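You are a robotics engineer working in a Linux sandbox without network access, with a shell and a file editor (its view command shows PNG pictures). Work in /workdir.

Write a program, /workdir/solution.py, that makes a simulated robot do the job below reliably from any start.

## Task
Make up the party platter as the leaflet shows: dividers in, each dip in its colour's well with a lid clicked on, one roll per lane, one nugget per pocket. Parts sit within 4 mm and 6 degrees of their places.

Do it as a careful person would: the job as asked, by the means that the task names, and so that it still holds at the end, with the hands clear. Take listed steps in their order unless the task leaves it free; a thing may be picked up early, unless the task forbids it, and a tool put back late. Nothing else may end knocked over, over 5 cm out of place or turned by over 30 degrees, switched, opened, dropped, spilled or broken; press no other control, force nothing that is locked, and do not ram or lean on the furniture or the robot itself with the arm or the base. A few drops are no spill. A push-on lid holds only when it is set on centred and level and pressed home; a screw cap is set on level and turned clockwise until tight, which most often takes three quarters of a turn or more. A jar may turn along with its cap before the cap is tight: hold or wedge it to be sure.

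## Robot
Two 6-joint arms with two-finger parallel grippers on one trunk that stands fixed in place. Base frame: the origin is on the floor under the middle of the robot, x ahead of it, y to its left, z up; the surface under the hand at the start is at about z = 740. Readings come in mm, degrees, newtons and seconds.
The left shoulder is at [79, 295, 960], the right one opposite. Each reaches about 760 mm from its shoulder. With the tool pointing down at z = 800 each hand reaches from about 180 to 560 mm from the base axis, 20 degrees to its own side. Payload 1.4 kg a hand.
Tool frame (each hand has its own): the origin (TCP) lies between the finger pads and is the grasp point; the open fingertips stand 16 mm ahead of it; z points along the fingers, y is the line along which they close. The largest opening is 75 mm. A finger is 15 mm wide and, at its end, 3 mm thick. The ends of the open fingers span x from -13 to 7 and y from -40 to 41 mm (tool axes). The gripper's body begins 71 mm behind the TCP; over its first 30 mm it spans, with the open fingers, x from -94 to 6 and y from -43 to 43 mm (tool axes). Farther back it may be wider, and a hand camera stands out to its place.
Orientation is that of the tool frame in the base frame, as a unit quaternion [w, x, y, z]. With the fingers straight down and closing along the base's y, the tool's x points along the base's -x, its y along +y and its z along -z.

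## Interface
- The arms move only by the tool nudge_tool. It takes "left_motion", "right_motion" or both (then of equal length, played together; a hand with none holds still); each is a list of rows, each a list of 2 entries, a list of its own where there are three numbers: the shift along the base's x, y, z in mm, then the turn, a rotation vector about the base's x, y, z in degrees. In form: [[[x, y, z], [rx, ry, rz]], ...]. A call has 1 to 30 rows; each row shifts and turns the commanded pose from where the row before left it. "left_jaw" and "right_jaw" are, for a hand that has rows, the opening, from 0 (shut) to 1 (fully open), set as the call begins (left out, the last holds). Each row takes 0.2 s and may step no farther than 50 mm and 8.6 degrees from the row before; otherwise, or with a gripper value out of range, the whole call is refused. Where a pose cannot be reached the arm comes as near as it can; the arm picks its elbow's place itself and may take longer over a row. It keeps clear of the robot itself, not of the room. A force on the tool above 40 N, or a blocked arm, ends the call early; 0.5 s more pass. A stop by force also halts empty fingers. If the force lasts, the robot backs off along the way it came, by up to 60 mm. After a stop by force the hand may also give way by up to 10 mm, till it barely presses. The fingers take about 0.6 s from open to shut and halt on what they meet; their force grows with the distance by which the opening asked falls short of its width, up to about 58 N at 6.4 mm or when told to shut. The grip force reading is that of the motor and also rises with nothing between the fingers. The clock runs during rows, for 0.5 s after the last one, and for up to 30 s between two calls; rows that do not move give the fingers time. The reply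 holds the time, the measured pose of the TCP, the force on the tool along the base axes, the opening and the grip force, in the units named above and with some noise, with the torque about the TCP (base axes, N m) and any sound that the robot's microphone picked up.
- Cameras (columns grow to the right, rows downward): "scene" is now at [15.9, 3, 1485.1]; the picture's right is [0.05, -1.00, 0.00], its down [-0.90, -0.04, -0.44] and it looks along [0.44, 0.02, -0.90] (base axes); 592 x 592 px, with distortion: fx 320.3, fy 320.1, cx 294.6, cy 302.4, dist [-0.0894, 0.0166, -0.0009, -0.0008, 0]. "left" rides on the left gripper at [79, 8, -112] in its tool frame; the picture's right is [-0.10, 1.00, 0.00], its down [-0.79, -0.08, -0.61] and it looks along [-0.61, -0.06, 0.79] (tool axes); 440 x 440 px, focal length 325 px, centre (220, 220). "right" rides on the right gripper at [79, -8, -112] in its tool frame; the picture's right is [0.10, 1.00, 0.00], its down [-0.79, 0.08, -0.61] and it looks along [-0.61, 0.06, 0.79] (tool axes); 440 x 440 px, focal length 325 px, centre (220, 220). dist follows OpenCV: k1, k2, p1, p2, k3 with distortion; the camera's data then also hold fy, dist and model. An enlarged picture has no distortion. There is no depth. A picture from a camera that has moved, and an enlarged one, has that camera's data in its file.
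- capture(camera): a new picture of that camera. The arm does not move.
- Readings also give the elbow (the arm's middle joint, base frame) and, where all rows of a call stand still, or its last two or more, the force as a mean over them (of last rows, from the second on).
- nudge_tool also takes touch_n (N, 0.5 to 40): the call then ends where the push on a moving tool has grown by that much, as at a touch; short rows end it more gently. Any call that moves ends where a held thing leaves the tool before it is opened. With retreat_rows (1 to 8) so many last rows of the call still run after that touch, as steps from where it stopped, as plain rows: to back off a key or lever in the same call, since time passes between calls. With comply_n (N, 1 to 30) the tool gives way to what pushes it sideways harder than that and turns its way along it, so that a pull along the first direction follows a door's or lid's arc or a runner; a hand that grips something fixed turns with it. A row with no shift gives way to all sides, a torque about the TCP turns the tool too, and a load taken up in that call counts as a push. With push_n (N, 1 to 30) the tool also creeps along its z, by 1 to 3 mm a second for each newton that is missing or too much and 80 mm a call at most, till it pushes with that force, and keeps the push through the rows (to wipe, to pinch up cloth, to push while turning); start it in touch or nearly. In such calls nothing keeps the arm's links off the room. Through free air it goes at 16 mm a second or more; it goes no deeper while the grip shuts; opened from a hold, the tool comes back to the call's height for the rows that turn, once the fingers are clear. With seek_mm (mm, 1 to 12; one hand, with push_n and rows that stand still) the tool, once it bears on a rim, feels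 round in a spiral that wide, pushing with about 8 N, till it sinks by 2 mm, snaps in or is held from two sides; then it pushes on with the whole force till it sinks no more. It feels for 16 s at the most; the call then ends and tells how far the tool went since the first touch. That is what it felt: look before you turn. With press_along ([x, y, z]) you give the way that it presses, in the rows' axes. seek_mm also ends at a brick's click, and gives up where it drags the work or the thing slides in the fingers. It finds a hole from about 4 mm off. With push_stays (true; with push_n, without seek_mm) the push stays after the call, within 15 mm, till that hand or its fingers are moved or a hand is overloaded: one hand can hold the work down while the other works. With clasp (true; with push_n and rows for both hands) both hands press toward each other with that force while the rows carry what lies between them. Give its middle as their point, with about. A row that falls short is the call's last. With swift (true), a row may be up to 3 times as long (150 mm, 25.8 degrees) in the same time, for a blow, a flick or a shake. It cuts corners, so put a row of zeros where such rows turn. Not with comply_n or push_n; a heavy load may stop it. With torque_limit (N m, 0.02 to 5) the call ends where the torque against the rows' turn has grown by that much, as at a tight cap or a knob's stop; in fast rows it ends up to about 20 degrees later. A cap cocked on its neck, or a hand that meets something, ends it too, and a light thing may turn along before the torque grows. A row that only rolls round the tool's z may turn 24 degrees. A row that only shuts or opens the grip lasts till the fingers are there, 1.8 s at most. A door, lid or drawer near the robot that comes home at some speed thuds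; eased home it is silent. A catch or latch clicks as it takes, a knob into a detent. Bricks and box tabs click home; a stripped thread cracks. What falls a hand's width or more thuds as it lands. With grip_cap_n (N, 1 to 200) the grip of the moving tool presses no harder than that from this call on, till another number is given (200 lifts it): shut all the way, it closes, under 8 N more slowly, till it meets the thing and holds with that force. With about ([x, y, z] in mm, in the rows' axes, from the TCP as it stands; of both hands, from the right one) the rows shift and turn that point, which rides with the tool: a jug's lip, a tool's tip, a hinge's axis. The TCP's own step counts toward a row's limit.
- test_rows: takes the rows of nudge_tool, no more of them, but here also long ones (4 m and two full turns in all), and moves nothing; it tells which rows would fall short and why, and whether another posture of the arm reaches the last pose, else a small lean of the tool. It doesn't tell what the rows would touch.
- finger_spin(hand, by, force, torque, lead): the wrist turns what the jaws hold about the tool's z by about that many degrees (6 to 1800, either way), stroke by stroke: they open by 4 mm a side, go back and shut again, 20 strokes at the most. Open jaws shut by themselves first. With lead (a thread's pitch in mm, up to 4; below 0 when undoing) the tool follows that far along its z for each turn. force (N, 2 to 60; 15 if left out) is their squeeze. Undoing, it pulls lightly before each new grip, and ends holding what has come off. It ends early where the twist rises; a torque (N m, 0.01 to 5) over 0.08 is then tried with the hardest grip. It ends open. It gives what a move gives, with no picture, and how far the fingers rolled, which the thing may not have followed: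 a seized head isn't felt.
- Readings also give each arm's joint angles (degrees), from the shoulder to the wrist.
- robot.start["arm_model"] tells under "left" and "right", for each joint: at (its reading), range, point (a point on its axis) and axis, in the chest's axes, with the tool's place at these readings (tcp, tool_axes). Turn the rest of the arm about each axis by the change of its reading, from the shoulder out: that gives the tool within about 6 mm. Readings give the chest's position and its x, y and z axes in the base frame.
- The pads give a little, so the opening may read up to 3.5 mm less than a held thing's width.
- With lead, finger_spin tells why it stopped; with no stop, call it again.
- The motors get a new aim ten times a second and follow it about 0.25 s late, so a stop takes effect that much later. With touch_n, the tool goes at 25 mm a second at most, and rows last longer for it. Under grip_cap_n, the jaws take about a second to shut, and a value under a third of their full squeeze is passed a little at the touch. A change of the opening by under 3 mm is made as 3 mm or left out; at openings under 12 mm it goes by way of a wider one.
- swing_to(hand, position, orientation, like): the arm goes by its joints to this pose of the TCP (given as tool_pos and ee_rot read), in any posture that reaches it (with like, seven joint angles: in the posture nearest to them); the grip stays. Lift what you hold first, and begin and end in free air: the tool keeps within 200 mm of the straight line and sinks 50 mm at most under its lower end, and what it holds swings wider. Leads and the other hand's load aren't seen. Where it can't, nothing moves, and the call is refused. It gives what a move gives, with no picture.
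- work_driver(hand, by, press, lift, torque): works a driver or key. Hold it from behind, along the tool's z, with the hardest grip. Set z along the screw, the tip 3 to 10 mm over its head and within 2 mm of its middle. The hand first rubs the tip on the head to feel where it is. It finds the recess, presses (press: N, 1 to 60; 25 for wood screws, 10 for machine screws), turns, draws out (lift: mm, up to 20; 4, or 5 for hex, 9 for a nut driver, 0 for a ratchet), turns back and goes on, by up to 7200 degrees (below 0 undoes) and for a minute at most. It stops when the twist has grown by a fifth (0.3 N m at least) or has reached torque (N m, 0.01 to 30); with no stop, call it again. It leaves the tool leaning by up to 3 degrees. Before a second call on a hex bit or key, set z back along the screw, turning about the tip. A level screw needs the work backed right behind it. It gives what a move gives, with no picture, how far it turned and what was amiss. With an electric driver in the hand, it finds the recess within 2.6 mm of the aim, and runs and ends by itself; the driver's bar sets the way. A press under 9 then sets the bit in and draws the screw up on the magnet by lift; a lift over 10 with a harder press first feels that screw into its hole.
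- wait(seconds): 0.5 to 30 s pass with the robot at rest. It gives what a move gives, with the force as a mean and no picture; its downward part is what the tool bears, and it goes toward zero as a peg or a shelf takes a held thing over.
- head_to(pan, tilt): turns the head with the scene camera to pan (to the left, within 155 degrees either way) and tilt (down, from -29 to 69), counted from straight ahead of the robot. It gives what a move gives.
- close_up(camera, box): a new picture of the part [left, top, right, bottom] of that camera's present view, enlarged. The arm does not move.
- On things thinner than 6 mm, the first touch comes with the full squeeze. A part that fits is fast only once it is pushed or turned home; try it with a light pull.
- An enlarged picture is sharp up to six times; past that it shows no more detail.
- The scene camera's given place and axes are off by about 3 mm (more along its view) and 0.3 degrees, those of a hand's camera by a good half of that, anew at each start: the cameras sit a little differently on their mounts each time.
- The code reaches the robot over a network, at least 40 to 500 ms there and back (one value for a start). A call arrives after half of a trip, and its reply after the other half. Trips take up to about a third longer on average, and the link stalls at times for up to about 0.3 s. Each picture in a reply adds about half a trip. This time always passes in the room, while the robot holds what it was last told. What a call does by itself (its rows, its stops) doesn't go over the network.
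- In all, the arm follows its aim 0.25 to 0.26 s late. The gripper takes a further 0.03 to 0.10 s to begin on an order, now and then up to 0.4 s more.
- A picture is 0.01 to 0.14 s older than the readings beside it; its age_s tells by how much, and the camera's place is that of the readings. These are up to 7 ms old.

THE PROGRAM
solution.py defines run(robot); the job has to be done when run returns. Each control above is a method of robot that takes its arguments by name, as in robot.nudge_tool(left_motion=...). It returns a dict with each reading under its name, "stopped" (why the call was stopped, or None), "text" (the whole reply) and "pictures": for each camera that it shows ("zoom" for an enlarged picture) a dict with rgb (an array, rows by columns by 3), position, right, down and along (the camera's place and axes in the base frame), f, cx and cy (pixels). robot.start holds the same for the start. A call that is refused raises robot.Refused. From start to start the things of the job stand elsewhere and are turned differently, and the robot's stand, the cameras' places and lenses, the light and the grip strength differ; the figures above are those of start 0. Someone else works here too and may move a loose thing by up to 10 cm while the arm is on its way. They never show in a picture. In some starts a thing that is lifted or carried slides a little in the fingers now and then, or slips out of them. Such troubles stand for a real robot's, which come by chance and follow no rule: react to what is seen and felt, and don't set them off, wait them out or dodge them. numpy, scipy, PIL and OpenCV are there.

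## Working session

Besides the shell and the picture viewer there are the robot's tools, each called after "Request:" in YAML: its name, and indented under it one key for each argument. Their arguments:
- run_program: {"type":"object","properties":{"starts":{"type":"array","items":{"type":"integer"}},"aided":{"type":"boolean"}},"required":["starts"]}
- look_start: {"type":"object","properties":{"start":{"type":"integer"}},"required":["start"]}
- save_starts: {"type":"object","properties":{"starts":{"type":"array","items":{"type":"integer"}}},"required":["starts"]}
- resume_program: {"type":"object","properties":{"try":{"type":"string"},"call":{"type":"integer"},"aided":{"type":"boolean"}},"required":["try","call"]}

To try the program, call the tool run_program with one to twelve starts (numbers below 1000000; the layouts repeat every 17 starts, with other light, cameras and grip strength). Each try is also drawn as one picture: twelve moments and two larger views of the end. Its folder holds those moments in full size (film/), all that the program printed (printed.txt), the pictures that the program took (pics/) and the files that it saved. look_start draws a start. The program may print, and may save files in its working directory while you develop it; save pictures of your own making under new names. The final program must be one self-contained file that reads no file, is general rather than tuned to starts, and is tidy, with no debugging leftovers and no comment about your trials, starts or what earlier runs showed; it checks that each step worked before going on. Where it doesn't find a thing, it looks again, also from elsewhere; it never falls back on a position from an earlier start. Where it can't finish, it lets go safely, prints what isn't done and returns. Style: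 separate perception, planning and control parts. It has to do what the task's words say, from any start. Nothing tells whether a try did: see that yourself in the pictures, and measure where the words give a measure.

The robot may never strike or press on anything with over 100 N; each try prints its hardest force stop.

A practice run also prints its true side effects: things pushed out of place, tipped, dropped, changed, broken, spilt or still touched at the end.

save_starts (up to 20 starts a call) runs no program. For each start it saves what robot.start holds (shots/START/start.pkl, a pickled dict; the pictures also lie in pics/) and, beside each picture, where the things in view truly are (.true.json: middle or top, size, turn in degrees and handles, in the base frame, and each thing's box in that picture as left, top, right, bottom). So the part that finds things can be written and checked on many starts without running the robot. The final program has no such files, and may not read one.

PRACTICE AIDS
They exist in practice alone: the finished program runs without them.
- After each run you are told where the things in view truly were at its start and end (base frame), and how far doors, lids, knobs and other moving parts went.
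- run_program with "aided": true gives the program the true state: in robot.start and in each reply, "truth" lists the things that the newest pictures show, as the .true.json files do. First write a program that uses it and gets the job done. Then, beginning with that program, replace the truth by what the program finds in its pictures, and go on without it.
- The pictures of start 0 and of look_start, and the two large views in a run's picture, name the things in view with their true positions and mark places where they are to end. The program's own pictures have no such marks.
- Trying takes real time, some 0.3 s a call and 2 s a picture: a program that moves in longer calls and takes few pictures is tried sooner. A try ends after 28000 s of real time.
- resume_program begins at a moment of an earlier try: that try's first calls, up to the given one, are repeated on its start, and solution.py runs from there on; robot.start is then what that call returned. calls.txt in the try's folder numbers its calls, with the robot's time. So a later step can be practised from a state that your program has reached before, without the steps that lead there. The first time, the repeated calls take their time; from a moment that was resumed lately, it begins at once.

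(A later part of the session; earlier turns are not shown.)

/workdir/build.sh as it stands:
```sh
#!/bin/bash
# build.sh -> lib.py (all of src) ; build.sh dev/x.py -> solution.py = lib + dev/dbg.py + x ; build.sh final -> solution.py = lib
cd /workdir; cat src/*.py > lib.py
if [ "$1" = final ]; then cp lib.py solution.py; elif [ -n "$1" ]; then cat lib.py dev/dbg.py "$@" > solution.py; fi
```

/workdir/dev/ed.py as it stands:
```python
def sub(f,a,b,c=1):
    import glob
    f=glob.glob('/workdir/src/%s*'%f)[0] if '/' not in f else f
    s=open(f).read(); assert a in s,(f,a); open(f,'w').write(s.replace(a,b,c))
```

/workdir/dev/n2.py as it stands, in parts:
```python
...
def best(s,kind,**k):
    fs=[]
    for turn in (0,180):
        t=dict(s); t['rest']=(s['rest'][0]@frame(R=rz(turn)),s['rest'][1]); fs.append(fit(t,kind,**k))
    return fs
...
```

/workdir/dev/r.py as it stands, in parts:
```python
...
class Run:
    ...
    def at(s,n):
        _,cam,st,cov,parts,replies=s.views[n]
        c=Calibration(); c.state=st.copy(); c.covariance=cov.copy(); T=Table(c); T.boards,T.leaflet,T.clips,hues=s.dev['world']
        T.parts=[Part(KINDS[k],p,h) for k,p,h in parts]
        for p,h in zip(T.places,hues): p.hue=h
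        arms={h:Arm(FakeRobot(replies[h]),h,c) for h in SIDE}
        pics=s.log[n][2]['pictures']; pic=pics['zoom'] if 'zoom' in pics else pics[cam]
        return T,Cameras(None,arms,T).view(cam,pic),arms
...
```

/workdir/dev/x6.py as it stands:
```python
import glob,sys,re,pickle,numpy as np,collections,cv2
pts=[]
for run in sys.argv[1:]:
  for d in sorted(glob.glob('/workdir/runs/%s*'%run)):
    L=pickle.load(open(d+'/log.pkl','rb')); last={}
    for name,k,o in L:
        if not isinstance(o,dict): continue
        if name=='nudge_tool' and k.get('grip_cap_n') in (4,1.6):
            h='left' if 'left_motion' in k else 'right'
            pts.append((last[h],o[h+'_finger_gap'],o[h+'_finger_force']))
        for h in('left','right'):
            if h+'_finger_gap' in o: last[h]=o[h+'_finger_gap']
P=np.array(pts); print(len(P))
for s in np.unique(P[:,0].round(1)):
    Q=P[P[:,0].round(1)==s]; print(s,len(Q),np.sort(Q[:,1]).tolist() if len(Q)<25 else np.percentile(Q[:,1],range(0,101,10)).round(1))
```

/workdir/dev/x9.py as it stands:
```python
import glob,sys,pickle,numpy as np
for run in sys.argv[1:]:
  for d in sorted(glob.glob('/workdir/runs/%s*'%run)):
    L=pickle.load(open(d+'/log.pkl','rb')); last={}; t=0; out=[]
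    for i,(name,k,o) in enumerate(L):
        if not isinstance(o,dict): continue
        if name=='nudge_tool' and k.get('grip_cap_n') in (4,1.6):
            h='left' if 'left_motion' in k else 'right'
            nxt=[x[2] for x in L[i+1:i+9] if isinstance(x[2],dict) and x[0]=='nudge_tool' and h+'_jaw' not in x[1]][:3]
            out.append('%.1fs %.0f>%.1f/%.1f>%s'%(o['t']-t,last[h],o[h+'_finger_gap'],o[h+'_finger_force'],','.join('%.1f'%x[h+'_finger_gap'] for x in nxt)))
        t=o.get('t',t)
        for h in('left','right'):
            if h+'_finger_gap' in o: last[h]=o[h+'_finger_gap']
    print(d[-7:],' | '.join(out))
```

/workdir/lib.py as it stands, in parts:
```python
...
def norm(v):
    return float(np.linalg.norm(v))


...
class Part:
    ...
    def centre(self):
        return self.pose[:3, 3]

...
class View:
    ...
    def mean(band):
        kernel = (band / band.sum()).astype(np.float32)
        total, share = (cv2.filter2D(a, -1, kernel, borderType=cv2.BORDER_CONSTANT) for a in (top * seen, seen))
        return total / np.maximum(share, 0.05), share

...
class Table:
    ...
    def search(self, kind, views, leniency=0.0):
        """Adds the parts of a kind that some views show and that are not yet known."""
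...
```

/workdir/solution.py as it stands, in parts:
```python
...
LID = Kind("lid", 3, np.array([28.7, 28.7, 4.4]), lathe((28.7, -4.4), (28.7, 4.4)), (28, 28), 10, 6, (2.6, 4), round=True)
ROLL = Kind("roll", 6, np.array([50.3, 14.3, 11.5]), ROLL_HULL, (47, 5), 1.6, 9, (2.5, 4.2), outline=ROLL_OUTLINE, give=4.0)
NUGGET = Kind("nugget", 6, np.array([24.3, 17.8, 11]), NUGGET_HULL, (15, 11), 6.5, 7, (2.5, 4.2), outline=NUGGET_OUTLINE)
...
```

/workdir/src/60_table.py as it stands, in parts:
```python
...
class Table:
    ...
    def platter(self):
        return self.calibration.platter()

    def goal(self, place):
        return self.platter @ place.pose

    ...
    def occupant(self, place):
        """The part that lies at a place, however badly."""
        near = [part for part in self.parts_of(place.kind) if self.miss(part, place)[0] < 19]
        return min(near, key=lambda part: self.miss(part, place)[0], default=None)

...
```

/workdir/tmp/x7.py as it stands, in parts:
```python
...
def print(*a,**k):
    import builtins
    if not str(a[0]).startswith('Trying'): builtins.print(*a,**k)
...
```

```bash
cd /workdir; cat dev/e.py; cat dev/trace.py; grep -n -A12 'MOVE l roll(489,306)' runs/034_start54/out.txt | cut -c1-220
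```

```text
from r import *
import glob
for d in sorted(glob.glob('/workdir/runs/%s*'%sys.argv[1])):
    R=Run(d.split('/')[-1]); n=max(R.views); T,v,arms=R.at(n); last={}
    out=[]; tp=None
    for c,k,o in R.log[-40:]:
        for t in o.get('truth',[]) or []:
            if 'party' in t['name']: tp=t
    P=T.platter.copy(); dp=P[:2,3]-tp['centre'][:2]; P[:2,3]=np.clip(P[:2,3],np.array(tp['centre'][:2])-.5,np.array(tp['centre'][:2])+.5)
    for pl in T.places:
        g=P@pl.pose; best=None
        for c,k,o in R.log[::-1]:
            c=[t for t in o.get('truth',[]) or [] if pl.kind.name in t['name'] and norm(np.array(t['centre'])-g[:3,3])<15]
            if c: best=c[0]; break
        if best:
            e=norm(np.array(best['centre'][:2])-g[:2,3]); a=0 if pl.kind.round else abs(wrap(heading(g)-best['yaw']-90*(pl.kind is DIVIDER),180))
            out.append('%.1f/%.0f%s'%(e,a,'t%d'%best['tilt'] if best['tilt']>4 else ''))
        elif pl.kind is not LID: out.append('-')
    print(d[-6:],' '.join(out))

# ---- development tracing
import time as _t, traceback as _tb
def _desc(m):
    R=m.grip[:3,:3]; lean=np.degrees(np.arcsin(R[2,1])); tilt=np.degrees(np.arctan2(-R[2,0],-R[2,2])); yaw=np.degrees(np.arctan2(-R[0,1],R[1,1]))
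    return '%s %s(%d,%d)->(%d,%d)%s c%.1f y%d t%d l%d a%d g%d/%d/%d'%(m.hand[0],m.part.kind.name,*m.part.centre[:2],*m.goal[:2,3],'' if m.place else '*',m.cost,round(yaw),round(tilt),round(lean),m.grip[0,3]*(m.part.kind in(ROLL,DIVIDER)),m.width,m.pick_gap,m.release_gap)
def _wrap(cls,name,before=None,after=None):
    f=getattr(cls,name)
    def g(*a,**k):
        c=before(*a,**k) if before else None
        o=f(*a,**k)
        if after: after(o,c,*a,**k)
        return o
    setattr(cls,name,g)
_S={'lag':[],'fits':[],'n':0}
def _n(): return '#%d'%(len(_S['log'].log)-1)
def _tr(part):
    L=_S['log'].log; tr=next((o['truth'] for _,_,o in L[::-1][:3] if o.get('truth')),None)
    if not tr: return ''
    c=[t for t in tr if part.kind.name in t['name'] and norm(np.array(t['centre'])-part.centre)<25]
    if not c: return ''
    t=min(c,key=lambda t:norm(np.array(t['centre'])-part.centre))
    return 'ERR %s yaw %.0f tilt %s'%(part.centre-t['centre'],0 if part.kind.round else wrap(heading(part.pose)-t['yaw']-90*(part.kind is DIVIDER),180),t['tilt'])
def _ap(o,c,s,m,*a): say('  seen',_n(),difference(m.part.pose,c),_S['fit'],_tr(m.part))
def _ab(s,m,*a): say(_n(),'t%d'%s.arms[m.hand].reply['t'],'MOVE',_desc(m)); return m.part.pose
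_wrap(Hands,'approach',_ab,_ap)
_fp=fit_part
def fit_part(kind,views,expected,doubt,start=None,reach=5.0):
    f=_fp(kind,views,expected,doubt,start,reach); _S['lastfit']=(kind.name,f.matched,f.visible); return f
def _loc(o,c,s,part,views,reach=6,likely=None):
    if reach==9 or _S.get('want') is part: _S['fit']=(o.matched,o.visible)
_wrap(Table,'locate',None,_loc)
def _si(o,c,s,v): say('  sight',_n(),v.camera,o,_S['pf'],difference(v.pose,c)[:3]) if not o or _S.get('v') else None
_pf=fit_platter
def fit_platter(*a,**k): f=_pf(*a,**k); _S['pf']=(f.matched,f.visible); return f
_wrap(Table,'sight',lambda s,v:v.pose,_si)
_wrap(Hands,'weigh_up_load',lambda s,p:s.load.held,lambda o,c,s,p:say('  held',_n(),difference(s.load.held,c),_S['lastfit'],'platter',_S.get('pf'),_tr(s.load.move.part)))
def _cd(s,*a): _S['cd']=len(_S['log'].log)
_wrap(Arm,'come_down',_cd,lambda o,c,s,goal,*a:say('  down',_n(),len(_S['log'].log)-_S['cd'],'miss',difference(s.pose,goal),'' if o else 'JAM'))
_wrap(Arm,'shut',None,lambda o,c,s,force:say('  shut',s.gap,s.reply[s.hand+'_finger_force']))
_wrap(Arm,'set_gap',None,lambda o,c,s,gap:say('  gap short',_n(),gap,s.gap) if abs(gap-s.gap)>2 else None)
_wrap(Hands,'clear_tips',lambda s,arm,*a:(arm.pose,_n()),lambda o,c,s,arm,*a:say('  tips up',_n(),difference(arm.pose,c[0])[:3]) if _n()!=c[1] else None)
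def print(*a,**k):
    import builtins
    if not str(a[0]).startswith('Trying'): builtins.print(*a,**k)
_wrap(Arm,'push_down',lambda s,f,**k:s.pose,lambda o,c,s,f,**k:say('  push',f,s.reply.get('heard'),difference(s.pose,c),s.reply[s.hand+'_contact_force'],s.reply['stopped'] or '',s.reply['text'].split('head pan')[1][20:] if k else ''))
def _cp(o,c,s,m): say('  put',_n(),_S['fit'],difference(m.part.pose,s.table.goal(m.place) if m.place else m.goal)[:3],np.array(s.table.miss(m.part,m.place)) if m.place else '',_tr(m.part)); _S['want']=0
_wrap(Hands,'check_put',lambda s,m:_S.update(want=m.part),_cp)
_wrap(Job,'recover',lambda s,e:say(_n(),'SETBACK',e,_S.get('fit')))
_wrap(Job,'survey',None,lambda o,c,s:say(_n(),'survey',[len(s.table.parts_of(k)) for k,_ in LEAFLET_STEPS]))
_wrap(Hands,'look_at',None,lambda o,c,s,arm,t,*a:say(_n(),'look',arm.hand,t,bool(o)) if not o or _S.get('ready') else None)
def _rd(o,c,s): _S['ready']=1; say('ready',[len(s.table.parts_of(k)) for k,_ in LEAFLET_STEPS],'platter',s.calibration.state[30:],'offsets',s.calibration.state[9:12],s.calibration.state[21:24])
_wrap(Job,'get_ready',None,_rd)
_wrap(Table,'review',None,lambda o,c,s,v,p:say('  gone',_n(),[(q.kind.name,q.centre) for q in o]) if o else None)
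def _fo(o,c,s,path,speed,gap=None,rest=2): _S['lag'].append((s.hand,c[0],np.array(path),s.joints,c[1],s.lead,speed,len(_S['log'].log)-1))
_wrap(Arm,'follow',lambda s,*a,**k:(s.joints,s.lead),_fo)
def _se(o,c,s,*a,**k):
    x={k:v for k,v in s.reply.items() if k.split('_')[0].split()[0] not in('left','right','chest','head','t','text','truth','pictures') and v}
    if x: say('  reply',_n(),x)
_wrap(Arm,'send',None,_se)
def _cv(o,c,s,camera,picture): _S.setdefault('views',[]).append((len(_S['log'].log)-1,camera,s.table.calibration.state.copy(),s.table.calibration.covariance.copy(),[(p.kind.name,p.pose,p.hue) for p in s.table.parts],{h:a.reply for h,a in s.arms.items()}))
_wrap(Cameras,'view',None,_cv)
def _rp(s):
    T=s.table; _S['world']=(T.boards,T.leaflet,T.clips,[p.hue for p in T.places])
    say('END',_n(),'t',s.arms['left'].reply['t'],[(pl.kind.name[0],*np.round(T.miss(T.occupant(pl),pl),1).tolist()) if T.occupant(pl) else None for pl in T.places]); say('platter',s.calibration.state[30:])
_wrap(Job,'report',_rp)
_wrap(Job,'__init__',None,lambda o,c,s,r:_S.update(job=s))
_run=run
def run(robot):
    robot=_S['log']=Log(robot); t0=_t.time()
    try: _run(robot)
    except Exception: say(_tb.format_exc()); print('CRASH',_tb.format_exc()[-600:])
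    finally:
        T=_S['job'].table; say('real %.0f s'%(_t.time()-t0)); robot.save(); _pk.dump({'lag':_S['lag'],'views':_S.get('views'),'world':(T.boards,T.leaflet,T.clips,[p.hue for p in T.places])},open('dev.pkl','wb'))
78:#336 t696 MOVE l roll(489,306)->(464,30) c1.5 y180 t10 l0 a2 g28/44/33
79-  seen #338 [ 0.9  0.3  0.3 -0.2 -0.2 -0.3] (119, 121) ERR [ 0.4 -0.1 -0.3] yaw -0 tilt 0
80-  down #346 8 miss [-0.6  0.7 -2.1  0.2  0.1 -0.2] 
81-  shut 26.6 1.1
82-  held #350 [ 0.7  0.9 -0.1 -0.2 -0.8 -0.5] ('roll', 56, 56) platter (65, 70) ERR [ 1.3  1.2  0.1] yaw 1 tilt 1
83-  down #358 8 miss [ 0.8 -0.9  1.7  0.0 -0.1 -0.1] 
84-  put #361 (116, 120) [ 0.9 -2.6  0.0] [ 2.7  0.9] ERR [ 1.0 -0.6 -0.5] yaw -0 tilt 2
85-#361 t746 MOVE l roll(466,27)->(465,30) c4.7 y180 t0 l6 a0 g28/34/33
86-  seen #363 [ 0.3  0.1 -0.2 -0.7  0.1  0.2] (122, 124) ERR [ 1.4 -0.5 -0.7] yaw -0 tilt 2
87-  down #373 8 miss [ 0.3 -0.5  0.4 -0.2 -0.0  0.1] 
88-  shut 24.2 3.1
89-  held #377 [ 1.9  1.1  0.2 -0.0 -0.2 -0.4] ('roll', 57, 59) platter (44, 48) ERR [ 0.6 -0.4  0.0] yaw 1 tilt 2
90-  down #384 7 miss [-0.3 -0.2 -1.4 -0.1 -0.1  0.2] 
```

```bash
cd /workdir; cat > dev/y1.py <<'E'
import glob,sys,re,numpy as np
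np.set_printoptions(precision=2,suppress=True,linewidth=200)
def vec(s): return np.array([float(x) for x in re.findall(r'-?\d+\.?\d*',s)])
kind=sys.argv[1]
for run in sys.argv[2:]:
    rows=[]
    for d in sorted(glob.glob('/workdir/runs/%s*'%run)):
        cur=None
        for l in open(d+'/out.txt'):
            if 'MOVE' in l:
                m=re.search(r'MOVE (.) (\w+)\((-?\d+),(-?\d+)\)->\((-?\d+),(-?\d+)\)(\*?) c\S+ y(\S+) t(\S+) l(\S+) a(\S+)',l)
                cur=dict(far=abs(int(m[4])-int(m[6]))>30,yaw=float(m[8]),tilt=float(m[9]),lean=float(m[10]),x=int(m[5])) if m[2]==kind and not m[7] else None
            elif cur is not None:
                b=re.findall(r'\[([^\]]*)\]',l)
                if l.startswith('  held'): cur['held']=vec(b[0]); cur['herr']=vec(b[1]) if len(b)>1 else np.full(3,np.nan)
                if l.startswith('  shut'): cur['gap']=vec(l)[0]
                if l.startswith('  down') and 'held' in cur: cur['miss']=vec(b[0])
                if l.startswith('  put') and 'miss' in cur and len(b)>2:
                    rows.append(np.r_[cur['far'],abs(cur['yaw'])>90,cur['gap'],cur['held'][:3],cur['herr'],cur['miss'][:3],vec(b[0]),vec(b[2]),cur['tilt'],cur['lean'],cur['x']])
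    R=np.array(rows)
    for far in (1,0):
      for y in (0,1):
        Q=R[(R[:,0]==far)&(R[:,1]==y)]
        if len(Q)<2: continue
        f=lambda a:'%s±%s'%(np.nanmean(a,0),np.nanstd(a,0))
        print(run,'far',far,'yaw180',y,len(Q)); print('   heldchg',f(Q[:,3:6]),'helderr',f(Q[:,6:9]),'miss',f(Q[:,9:12])); print('   seen-goal',f(Q[:,12:15]),'seen-true',f(Q[:,15:18]),'true-goal',f(Q[:,12:15]-Q[:,15:18]))
E
python3 dev/y1.py roll 034 027 026
```

```text
034 far 1 yaw180 0 19
   heldchg [ 0.49 -0.07  0.62]±[1.1  0.79 0.73] helderr [-0.22 -1.28 -0.09]±[0.73 0.99 0.92] miss [-0.09  0.04  0.19]±[0.68 0.52 1.22]
   seen-goal [0.58 0.48 0.01]±[1.02 0.94 0.13] seen-true [ 0.05 -0.34 -0.44]±[0.78 0.93 0.29] true-goal [0.53 0.82 0.45]±[1.26 0.9  0.22]
034 far 1 yaw180 1 41
   heldchg [-0.54  0.34 -0.3 ]±[0.96 0.69 0.42] helderr [-0.02  0.24  0.3 ]±[0.79 0.89 0.91] miss [ 0.09 -0.    0.24]±[0.62 0.55 0.77]
   seen-goal [-0.06 -2.06 -0.09]±[0.75 0.86 0.1 ] seen-true [-0.26 -1.2  -0.59]±[0.66 0.71 0.1 ] true-goal [ 0.21 -0.86  0.5 ]±[0.83 0.95 0.  ]
034 far 0 yaw180 1 19
   heldchg [ 1.49 -0.04 -0.24]±[0.92 0.7  0.4 ] helderr [0.11 0.33 0.31]±[0.51 1.01 0.46] miss [-0.05  0.09  0.21]±[0.57 0.41 0.64]
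   seen-goal [ 0.17 -1.4  -0.09]±[0.7  0.84 0.09] seen-true [-0.17 -0.87 -0.59]±[0.55 0.76 0.09] true-goal [ 0.34 -0.53  0.5 ]±[0.85 1.03 0.  ]
027 far 1 yaw180 0 18
   heldchg [-1.03  0.1   1.1 ]±[1.77 0.81 0.82] helderr [-0.23 -0.8  -0.88]±[0.81 1.63 1.36] miss [-0.01 -0.08 -0.03]±[0.98 0.86 1.27]
   seen-goal [ 0.46  0.05 -0.19]±[1.34 1.39 0.15] seen-true [ 0.08  0.17 -0.69]±[0.75 1.12 0.15] true-goal [ 0.38 -0.12  0.5 ]±[1.59 1.51 0.  ]
027 far 1 yaw180 1 42
   heldchg [-2.25  0.72 -0.36]±[1.39 0.53 0.35] helderr [ 0.68 -1.32  0.62]±[0.68 0.93 0.9 ] miss [0.03 0.02 0.28]±[0.59 0.45 0.71]
   seen-goal [-0.65 -1.3  -0.18]±[0.94 1.48 0.12] seen-true [ 0.   -1.81 -0.68]±[0.85 1.02 0.12] true-goal [-0.66  0.51  0.5 ]±[1.22 1.29 0.  ]
027 far 0 yaw180 1 15
   heldchg [ 0.62  0.   -0.1 ]±[1.21 0.51 0.31] helderr [ 0.36 -1.11  0.12]±[0.65 1.34 0.5 ] miss [-0.26  0.23  0.17]±[0.51 0.52 0.57]
   seen-goal [-0.25 -0.22 -0.16]±[1.   1.22 0.11] seen-true [ 0.1  -1.58 -0.59]±[0.5  1.11 0.31] true-goal [-0.35  1.36  0.43]±[1.15 1.67 0.25]
026 far 1 yaw180 0 26
   heldchg [-0.75  0.49  1.43]±[1.13 0.48 0.93] helderr [-0.85 -0.65 -1.64]±[0.7  0.9  1.29] miss [-0.09  0.04 -0.14]±[0.75 0.45 1.03]
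   seen-goal [ 0.62 -0.02 -0.26]±[1.27 1.04 0.1 ] seen-true [-0.35 -0.36 -0.76]±[0.58 0.82 0.1 ] true-goal [0.97 0.33 0.5 ]±[1.4  0.92 0.  ]
026 far 1 yaw180 1 28
   heldchg [-2.19  0.1  -0.08]±[1.07 0.65 0.44] helderr [-0.21 -1.09  0.11]±[0.65 1.04 0.87] miss [-0.2   0.06  0.1 ]±[0.48 0.52 0.54]
   seen-goal [-0.74 -1.15 -0.26]±[0.71 1.19 0.1 ] seen-true [-0.71 -1.51 -0.76]±[0.57 0.95 0.1 ] true-goal [-0.03  0.36  0.5 ]±[1.05 1.52 0.  ]
026 far 0 yaw180 1 5
   heldchg [-0.46  0.06 -0.28]±[0.56 0.61 0.55] helderr [ 0.54 -1.   -0.04]±[0.69 0.55 0.42] miss [-0.16  0.2   0.08]±[0.78 0.44 0.7 ]
   seen-goal [ 0.06  0.08 -0.26]±[0.69 1.06 0.05] seen-true [-0.02 -1.06 -0.76]±[0.67 0.86 0.05] true-goal [0.08 1.14 0.5 ]±[0.85 1.52 0.  ]
```

```bash
cd /workdir/dev; cat > y2.py <<'E'
from r import *
import glob
np.set_printoptions(precision=2,suppress=True,linewidth=200)
for run in sys.argv[1:]:
  D=[]; E={}
  for d in sorted(glob.glob('/workdir/runs/%s*'%run)):
    R=Run(d.split('/')[-1]); n=max(R.views); T,v,arms=R.at(n); tp=None
    for c,k,o in R.log[-40:]:
        for t in o.get('truth',[]) or []:
            if 'party' in t['name']: tp=t
    P=T.platter.copy(); D.append(P[:2,3]-tp['centre'][:2]); P[:2,3]=tp['centre'][:2]
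    for pl in T.places:
        g=P@pl.pose; best=None
        for c,k,o in R.log[::-1]:
            c=[t for t in o.get('truth',[]) or [] if pl.kind.name in t['name'] and norm(np.array(t['centre'])-g[:3,3])<15]
            if c: best=c[0]; break
        p=T.occupant(pl)
        if best and p: E.setdefault(pl.kind.name,[]).append(np.r_[np.array(best['centre'][:2])-g[:2,3],p.centre[:2]-T.goal(pl)[:2,3]])
  print(run,'platter seen-true',np.mean(D,0),np.std(D,0))
  for k,v in E.items(): v=np.array(v); print('  ',k,len(v),'true',v[:,:2].mean(0),v[:,:2].std(0),'seen',v[:,2:].mean(0),v[:,2:].std(0),'diff sd',(v[:,:2]-v[:,2:]).std(0))
E
python3 y2.py 034 027 026; cat ../src/60_table.py
```

```text
034 platter seen-true [-0.42 -0.56] [ 0.47  0.48]
   divider 20 true [-0.10  0.05] [ 0.54  0.42] seen [ 0.52  0.18] [ 0.66  0.34] diff sd [ 0.60  0.33]
   dip 10 true [-0.22 -0.46] [ 0.41  0.43] seen [-0.62  0.32] [ 0.49  0.35] diff sd [ 0.79  0.49]
   roll 60 true [ 0.15 -0.59] [ 0.79  0.82] seen [ 0.06 -0.57] [ 0.77  0.80] diff sd [ 0.40  0.39]
   nugget 60 true [ 0.42 -0.21] [ 1.00  0.82] seen [ 0.69 -0.04] [ 0.87  0.82] diff sd [ 0.47  0.35]
027 platter seen-true [-0.07 -0.55] [ 0.56  0.47]
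   divider 20 true [-0.05  0.00] [ 0.53  0.39] seen [ 0.72  0.21] [ 0.76  0.38] diff sd [ 0.62  0.21]
   dip 10 true [-0.02 -0.71] [ 0.46  0.44] seen [-0.69  0.29] [ 0.48  0.38] diff sd [ 0.75  0.39]
   roll 60 true [-0.24  0.14] [ 0.95  0.98] seen [-0.34 -0.04] [ 0.81  0.91] diff sd [ 0.51  0.44]
   nugget 60 true [ 0.41 -0.28] [ 1.20  0.89] seen [ 0.60 -0.08] [ 0.99  0.92] diff sd [ 0.57  0.40]
026 platter seen-true [-0.38 -0.70] [ 0.55  0.57]
   divider 18 true [ 0.00 -0.06] [ 0.60  0.50] seen [ 0.30  0.11] [ 0.69  0.29] diff sd [ 0.72  0.31]
   dip 9 true [ 0.07 -0.49] [ 0.34  0.52] seen [ 0.79  0.49] [ 0.48  1.00] diff sd [ 0.44  1.07]
   roll 54 true [ 0.31 -0.31] [ 1.24  1.02] seen [-0.43 -0.43] [ 1.19  1.03] diff sd [ 0.91  0.64]
   nugget 54 true [ 0.46 -0.08] [ 1.37  1.07] seen [ 0.46  0.03] [ 1.13  1.00] diff sd [ 0.65  0.49]
# ======================================================================================
# Perception: what is known of the table
# ======================================================================================

def within(pose, half, points):
    return outside_box(apply(inverse(pose), points), half) < 0


# For each kind: the least score of its outline in a search, and the least share of its edges that must be found.
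CONVINCING = {DIVIDER: (0.6, 0.7), CUP: (0.35, 0.45), LID: (0.35, 0.55), ROLL: (0.8, 0.6), NUGGET: (0.8, 0.78)}


def convincing(kind, fit, leniency=0.0):
    return fit.visible >= 16 and fit.share > CONVINCING[kind][1] * (1 - leniency)


class Table:
    """The platter, the boards, the leaflet and every part that has been found."""
    MANY_POINTS = 30

    def __init__(self, calibration):
        self.calibration = calibration
        self.boards, self.leaflet, self.clips, self.parts = [], None, [], []
        self.false_leads = []      # where a part seemed to be, but a closer look did not find it
        self.places = [Place.at(kind, spot) for kind, spots in LEAFLET_STEPS for spot in spots]

    # ---- where things are

    @property
    def platter(self):
        return self.calibration.platter()

    def goal(self, place):
        return self.platter @ place.pose

    def on_platter(self, pose):
        return bool(within(self.platter, PLATTER_HALF, pose[:3, 3]))

    def on_table(self, pose):
        """The table's near edge runs just short of the boards."""
        return pose[0, 3] > min(board[0, 3] for board in self.boards) - BOARD_HALF[0] - 25

    def parts_of(self, kind):
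        return [part for part in self.parts if part.kind is kind]

    def places_of(self, kind):
        return [place for place in self.places if place.kind is kind]

    def ground(self, points):
        """The height of the table, a board or the platter at some points."""
        on_board = np.any([within(board, BOARD_HALF, points) for board in self.boards], 0)
        relief = platter_relief(apply(inverse(self.platter), points))
        return TABLE + np.where(relief > 0, relief, BOARD * on_board)

    def suits(self, part, place):
        if part.kind is CUP:
            return place is min(self.places_of(CUP), key=lambda well: abs(wrap(well.hue - part.hue)))
        return part.kind is place.kind

    def miss(self, part, place):
        """How far a part is from a place: in mm and in degrees."""
        off = inverse(self.goal(place)) @ part.pose
        turn = 0.0 if part.kind.round else abs(wrap(heading(off), 180))
        pitch = np.arcsin(min(abs(off[2, 0]), 1)) / DEG
        rise = max(off[2, 3] + abs(off[2, 0]) * DIVIDER.half[0] * (part.kind is DIVIDER), 0)
        return float(np.hypot(norm(off[:2, 3]), rise)), float(np.hypot(turn, slant(off) if part.kind.round else pitch))

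    def occupant(self, place):
        """The part that lies at a place, however badly."""
        near = [part for part in self.parts_of(place.kind) if self.miss(part, place)[0] < 19]
        return min(near, key=lambda part: self.miss(part, place)[0], default=None)

    def settled(self, part):
        return any(self.occupant(place) is part and self.suits(part, place) for place in self.places_of(part.kind))

    def blocker(self, place):
        """The part that lies at a place or reaches into it."""
        def intrudes(part):
            points = apply(inverse(self.goal(place)) @ part.pose, surface(-0.8 * part.kind.half, 0.8 * part.kind.half, 6))
            return (outside_box(points, place.kind.half, min(place.kind.half[:2])) < 0).any() and not self.settled(part)

        return self.occupant(place) or next(filter(intrudes, self.parts), None)

    def stacked(self, part, kind):
        """The lid on a cup, or the cup under a lid."""
        return next((other for other in self.parts_of(kind) if {kind, part.kind} == {CUP, LID}
                     and norm((other.centre - part.centre)[:2]) < 19), None)

    def resting(self, kind, pose):
        """The pose in which a part would lie still where it is, and the doubt about that."""
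        level = frame(pose[:3, 3], rz(heading(pose)))
        for place in self.places_of(kind):
            way = self.goal(place)[:3, 3] - pose[:3, 3]
            if norm(way[:2]) < 15:
                height, tilt = {DIVIDER: (6, [1, 3]), LID: (2, [4, 4])}.get(kind, (0.7, [2, 2]))
                return shifted(level, UP * way[2]), spread([4, 4, height], [*tilt, 8])
        sole = apply(level, circle(72) * [*kind.sole, 0])
        heights = self.ground(sole)
        plane = linprog([0, 0, 1], A_ub=-np.c_[sole[:, :2] - pose[:2, 3], np.ones(72)], b_ub=-heights,
                        bounds=[(-0.4, 0.4), (-0.4, 0.4), (None, None)]).x
        centre = np.r_[pose[:2, 3], plane[2] + kind.half[2]]
        firm = self.ground((sole + pose[:3, 3]) / 2).min() > heights.max() - 1
        height, tilt = (0.5, 25 / kind.half[0]) if firm else (1.5, 5.0)
        tipped = rot(np.arctan([plane[1], -plane[0], 0]) / DEG)
        return frame(centre, tipped @ level[:3, :3]), spread([5, 5, height], [tilt, tilt, 9])

    def propped(self, kind, pose, angle):
        """The same for a part that leans at some angle on a step beside it."""
        level = frame(pose[:3, 3], rz(heading(pose)))
        around = circle(72) * (kind.half + 9) @ level[:3, :3].T
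        heights = self.ground(pose[:3, 3] + around)
        R = rot(np.cross(unit((heights - heights.mean()) @ around), UP) * angle) @ level[:3, :3]
        return frame((*pose[:2, 3], heights.min() - (kind.hull @ R[2]).min()), R), spread([5, 5, 1.5], [6, 6, 9])

    def on_edge(self, kind, pose, angle):
        """The same for a part that has rolled onto its long edge."""
        R = rz(heading(pose)) @ rx(angle)
        return frame((*pose[:2, 3], self.ground(pose[:3, 3]) - (kind.hull @ R[2]).min()), R), spread([5, 5, 1.5], [8, 8, 9])

    # ---- the platter in a picture

    def sight(self, view):
        """Finds the platter in a view near where it is expected, and calibrates on it."""
        mask = view.covered.copy()
        for part in self.parts:
            view.cover(mask, part.corners, 1.5)
        expected, doubt = self.platter, self.calibration.doubt(view)
        wide = np.trace(doubt[:2, :2]) > 3 ** 2
        start = align_rings(view, expected) if wide and view.camera != "scene" else None
        fit = fit_platter(view, expected, doubt, mask, start, wide)
        if fit.share < 0.85 and not wide:
            looser = doubt + spread([4, 4, 0], [0, 0, 1])
            nudged = max((fit_platter(view, expected, looser, mask, shifted(expected, shift))
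                          for shift in combinations((-5, 0, 5), (-5, 0, 5), [0]).T), key=lambda fit: fit.matched)
            if nudged.matched > 1.2 * fit.matched and nudged.share > 0.7 and nudged.visible >= self.MANY_POINTS:
                self.calibration.loosen_platter(4, 1)
                fit, doubt = nudged, looser
        if fit.visible < self.MANY_POINTS or fit.share < 0.55:
            return False
        self.calibration.update(view, expected, doubt, fit)
        self.carry_along(expected)
        return True

    def sight_all(self, views):
        """Those of some views that show the platter, all placed to suit what they tell together."""
        found = [(view, inverse(self.platter) @ view.pose) for view in views if self.sight(view)]
        for view, relative in found:
            view.pose = self.platter @ relative
        return [view for view, _ in found]

    def carry_along(self, old_platter):
        for part in self.parts:
            if within(old_platter, PLATTER_HALF, part.centre):
                part.pose = self.platter @ inverse(old_platter) @ part.pose

    def read_ring_colours(self, view):
        for place in self.places_of(CUP):
            ring = circle(24) * (RING_INNER + RING_OUTER) / 2 + (*place.pose[:2, 3], RING_TOP)
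            place.hue = hue_at(view, apply(self.platter, ring))

    # ---- the parts in a picture

    def hiding(self, view, part):
        """The mask of what hides a part or looks like it."""
        lifted = part.corners[:, 2].min() > TABLE + RIM_TOP + 10
        mask, kind = (view.covered_by_robot if lifted else view.covered).copy(), part.kind
        for other in self.parts:
            nearer = view.local(other.centre)[2] < view.local(part.centre)[2] and other.corners[:, 2].max() > part.centre[2]
            alike = other.kind is kind or kind.food and (other.kind.food or other.kind is CUP)
            if other is not part and (alike or nearer) and other is not self.stacked(part, other.kind):
                view.cover(mask, other.corners, 1.5)
        for side in (-1, 1) if kind is DIVIDER else ():
            view.cover(mask, apply(self.platter, box((-3.2, -170, 0), (0, 170, RIM_TOP)) * [side, 1, 1] + [side * 125, 0, 0]))
        for well in WELLS if kind.food else ():
            view.cover(mask, apply(self.platter, circle(16) * RING_OUTER + (*well, RING_TOP)))
        return mask

    def locate(self, part, views, reach=6.0, likely=None):
        """Fits a part that lies at rest near its known pose; a likely pose stands if it fits nearly as well."""
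        masks = [(view, self.hiding(view, part)) for view in views]

        def fit_lying(lie, *how):
            fits = []
            for turn in (0, 180) if part.kind is NUGGET else (0,):
                first = fit_part(part.kind, masks, *lie(part.kind, part.pose @ frame(R=rz(turn)), *how), reach=reach)
                fits.append(fit_part(part.kind, masks, *lie(part.kind, first.pose, *how), first.pose, reach / 2))
            return max(fits, key=lambda fit: fit.share)

        best = fit_lying(self.resting)
        if part.kind is NUGGET and best.visible and best.share < 0.85 and not self.on_platter(part.pose):
            for lie, angle in ((self.propped, 14), (self.propped, 32), (self.on_edge, 60), (self.on_edge, -60)):
                fit = fit_lying(lie, angle)
                if fit.share > best.share + 0.08 and slant(fit.pose) > (8 if lie == self.propped else ON_EDGE):
                    best = fit
        if likely is None:
            return best
        kept = fit_part(part.kind, masks, likely, spread([0.7, 0.7, 0.5], [0.7, 0.7, 1.5]), reach=2.5)
        return kept if kept.matched > 0.9 * best.matched else best

    def review(self, views, parts):
        """Looks at known parts again; gives those that are plainly not where they were.

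        A hand's camera sees them at a slant, so small changes count only in the scene camera's views.
        """
        gone = []
        for part in parts:
            fits = [self.locate(part, [view], likely=part.pose) for view in views
                    if view.clear(view.project(part.corners)).any() and not self.stacked(part, LID)]
            good = [fit for fit in fits if convincing(part.kind, fit, 0.2)]
            if good:
                pose = max(good, key=lambda fit: fit.matched).pose
                if views[0].camera == "scene" or norm(pose[:3, 3] - part.centre) > 3:
                    part.pose = pose
            elif any(fit.visible >= self.MANY_POINTS for fit in fits):
                gone.append(part)
        return gone

    def forget(self, parts):
        self.parts = [part for part in self.parts if part not in parts]

    def around(self, part, distance):
        return [other for other in self.parts if other is not part and norm(other.centre - part.centre) < distance]

    def missing(self):
        return [kind for kind, _ in LEAFLET_STEPS if len(self.parts_of(kind)) < kind.count]

    def search(self, kind, views, leniency=0.0):
        """Adds the parts of a kind that some views show and that are not yet known."""
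        guesses = []
        for view in views:
            mask = view.covered.copy()
            for other in self.parts:
                if other.kind is kind or other.kind.food and kind.food:
                    view.cover(mask, other.corners)
            guesses += [(score - 0.15 * sum(norm(lead - pose[:3, 3]) < 25 for lead in self.false_leads), pose, view)
                        for score, pose in search_parts(view, kind, mask)
                        if score > CONVINCING[kind][0] * (1 - leniency) and self.on_table(pose)]
        for _, pose, view in sorted(guesses, key=lambda guess: -guess[0]):
            if len(self.parts_of(kind)) == kind.count:
                break
            drop = self.resting(kind, pose)[0][2, 3] - pose[2, 3]
            part = Part(kind, shifted(pose, (pose[:3, 3] - view.eye) * drop / (pose[2, 3] - view.eye[2])))
            if not self.taken(part):
                fit = self.locate(part, [view], 9)
                part.pose = fit.pose
                if fit.visible >= self.MANY_POINTS and convincing(kind, fit, leniency) and not self.taken(part):
                    part.hue = hue_at(view, apply(fit.pose, lathe((8, SAUCE_LEVEL), (18, SAUCE_LEVEL))))
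                    self.parts.append(part)

    def taken(self, part):
        """Whether what was found at a pose is already accounted for."""
        rivals = [other for other in self.parts if not (part.kind is LID and other.kind is CUP)]
        return any(within(other.pose, other.kind.half + 4, part.centre) for other in rivals)
```

```bash
cd /workdir; grep -n -A16 'def squashed' src/*.py | cut -c1-190; grep -n -B1 -A8 'IN_HAND =' src/*.py | cut -c1-200; cat >> dev/y1.py <<'E'
    Q=R[R[:,0]==1]; s=np.where(Q[:,1]==1,1,-1)
    for lo,hi in ((21,22.5),(22.5,23.3),(23.3,24.2),(24.2,25.3),(25.3,27)):
        m=(Q[:,2]>=lo)&(Q[:,2]<hi)
        if m.sum()>2: print('  gap',lo,hi,m.sum(),'held x chg %.2f'%Q[m,3].mean(),'helderr %.2f'%np.nanmean((s*(Q[:,7]+.56))[m]),'true-goal %.2f ± %.2f'%((s*(Q[:,13]-Q[:,16]-.56))[m].mean(),(s*(Q[:,13]-Q[:,16]-.56))[m].std()),'seen %.2f'%(s*Q[:,13])[m].mean())
E
python3 dev/y1.py roll 034 027 026 | grep gap; diff <(grep -A14 'def squashed' runs/027_start19/solution.py) <(grep -A14 'def squashed' runs/034_start52/solution.py); diff <(grep -A22 'def weigh_up_load' runs/027_start19/solution.py) <(grep -A22 'def weigh_up_load' runs/034_start52/solution.py)
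```

```text
src/55_sight.py:107:def squashed(kind, direction, amount):
src/55_sight.py-108-    """A soft kind as it looks when it has been squeezed along a direction."""
src/55_sight.py-109-    across_grip = kind.outline @ direction
src/55_sight.py-110-    share = amount / np.ptp(across_grip)
src/55_sight.py-111-    return replace(kind, outline=(kind.outline - np.outer(across_grip, direction) * share) * [1 + share / 4, 1, 1])
src/55_sight.py-112-
src/55_sight.py-113-
src/55_sight.py-114-def divider_slide(views, pose):
src/55_sight.py-115-    """How far along its length a divider seems to lie from a pose that is right in all else."""
src/55_sight.py-116-    along, slides = np.arange(-220, 221, 4), np.arange(-100, 101, 4)
src/55_sight.py-117-    points, votes = apply(pose, np.outer(along, [1, 0, 0]) + UP * 8), np.zeros(len(along))
src/55_sight.py-118-    for view, covered in views:
src/55_sight.py-119-        uv = view.project(points)
src/55_sight.py-120-        votes += (sample(view.layer(green), uv[None])[0] - 0.5) * (view.clear(uv, covered) & (view.local(points)[:, 2] > 20))
src/55_sight.py-121-    return slides[np.argmax((abs(along - slides[:, None]) <= DIVIDER.half[0]) @ votes - abs(slides) / 40)]
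src/55_sight.py-122-
src/55_sight.py-123-
src/55_sight.py-102-# How far a part may lie from where it is expected in the hand, along the tool's axes.
src/55_sight.py:103:IN_HAND = {DIVIDER: spread([3, 1, 1.5], [1, 2, 1]), CUP: spread([3, 1.5, 1.5], [2, 4, 2]), LID: spread([3, 1.5, 1], [2, 3, 2]),
src/55_sight.py-104-           ROLL: spread([4, 1.5, 1.5], [1.2, 1.2, 3]), NUGGET: spread([4, 2, 1.5], [4, 4, 8])}
src/55_sight.py-105-
src/55_sight.py-106-
src/55_sight.py-107-def squashed(kind, direction, amount):
src/55_sight.py-108-    """A soft kind as it looks when it has been squeezed along a direction."""
src/55_sight.py-109-    across_grip = kind.outline @ direction
src/55_sight.py-110-    share = amount / np.ptp(across_grip)
src/55_sight.py-111-    return replace(kind, outline=(kind.outline - np.outer(across_grip, direction) * share) * [1 + share / 4, 1, 1])
  gap 23.3 24.2 3 held x chg -0.63 helderr -0.35 true-goal -0.22 ± 0.84 seen -0.27
  gap 24.2 25.3 25 held x chg -0.51 helderr 0.34 true-goal -0.73 ± 1.06 seen -1.44
  gap 25.3 27 31 held x chg 0.09 helderr 1.20 true-goal -1.41 ± 1.01 seen -1.80
  gap 21 22.5 9 held x chg -2.34 helderr -1.11 true-goal 0.38 ± 1.93 seen -1.24
  gap 22.5 23.3 31 held x chg -2.44 helderr -0.56 true-goal 0.01 ± 1.32 seen -0.95
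  gap 23.3 24.2 8 held x chg -1.54 helderr -0.20 true-goal 0.57 ± 1.06 seen -0.34
  gap 24.2 25.3 12 held x chg -0.37 helderr 0.10 true-goal 0.15 ± 1.26 seen -0.99
  gap 21 22.5 5 held x chg -2.24 helderr -0.18 true-goal 0.16 ± 0.39 seen 0.22
  gap 22.5 23.3 17 held x chg -1.56 helderr -0.60 true-goal 0.49 ± 1.40 seen -0.50
  gap 23.3 24.2 8 held x chg -1.84 helderr -0.30 true-goal -0.47 ± 1.38 seen -1.01
  gap 24.2 25.3 23 held x chg -1.00 helderr 0.16 true-goal -0.35 ± 0.96 seen -0.78
3c3
<     across_grip = kind.hull @ direction
---
>     across_grip = kind.outline @ direction
5c5
<     return replace(kind, hull=(kind.hull - np.outer(across_grip, direction) * share) * [1 + share / 4, 1, 1])
---
>     return replace(kind, outline=(kind.outline - np.outer(across_grip, direction) * share) * [1 + share / 4, 1, 1])
16c16
<         return arm.gap > max(load.gap - 12, 1.2)
---
>         return arm.grips and arm.gap > load.gap - 12
```

```bash
cd /workdir; python3 - <<'E'
import sys; sys.path[:0]=['dev']
from ed import *
sub('55','''    """A soft kind as it looks when it has been squeezed along a direction."""''','''    """A soft kind as it looks in the fingers: squeezed along a direction, and a little longer."""''')
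sub('55','''* [1 + share / 4, 1, 1])''','''* [1.035, 1, 1])''')
sub('30','''(47, 5), 1.6, 9, (2.5, 4.2)''','''(47, 5), 2.5, 9, (3.0, 4.2)''')
E
sed -i 's/(4,1.6)/(4,1.6,2.5)/' dev/x6.py dev/x9.py; ./build.sh dev/trace.py; wc -l solution.py
```

```text
2439 solution.py
```

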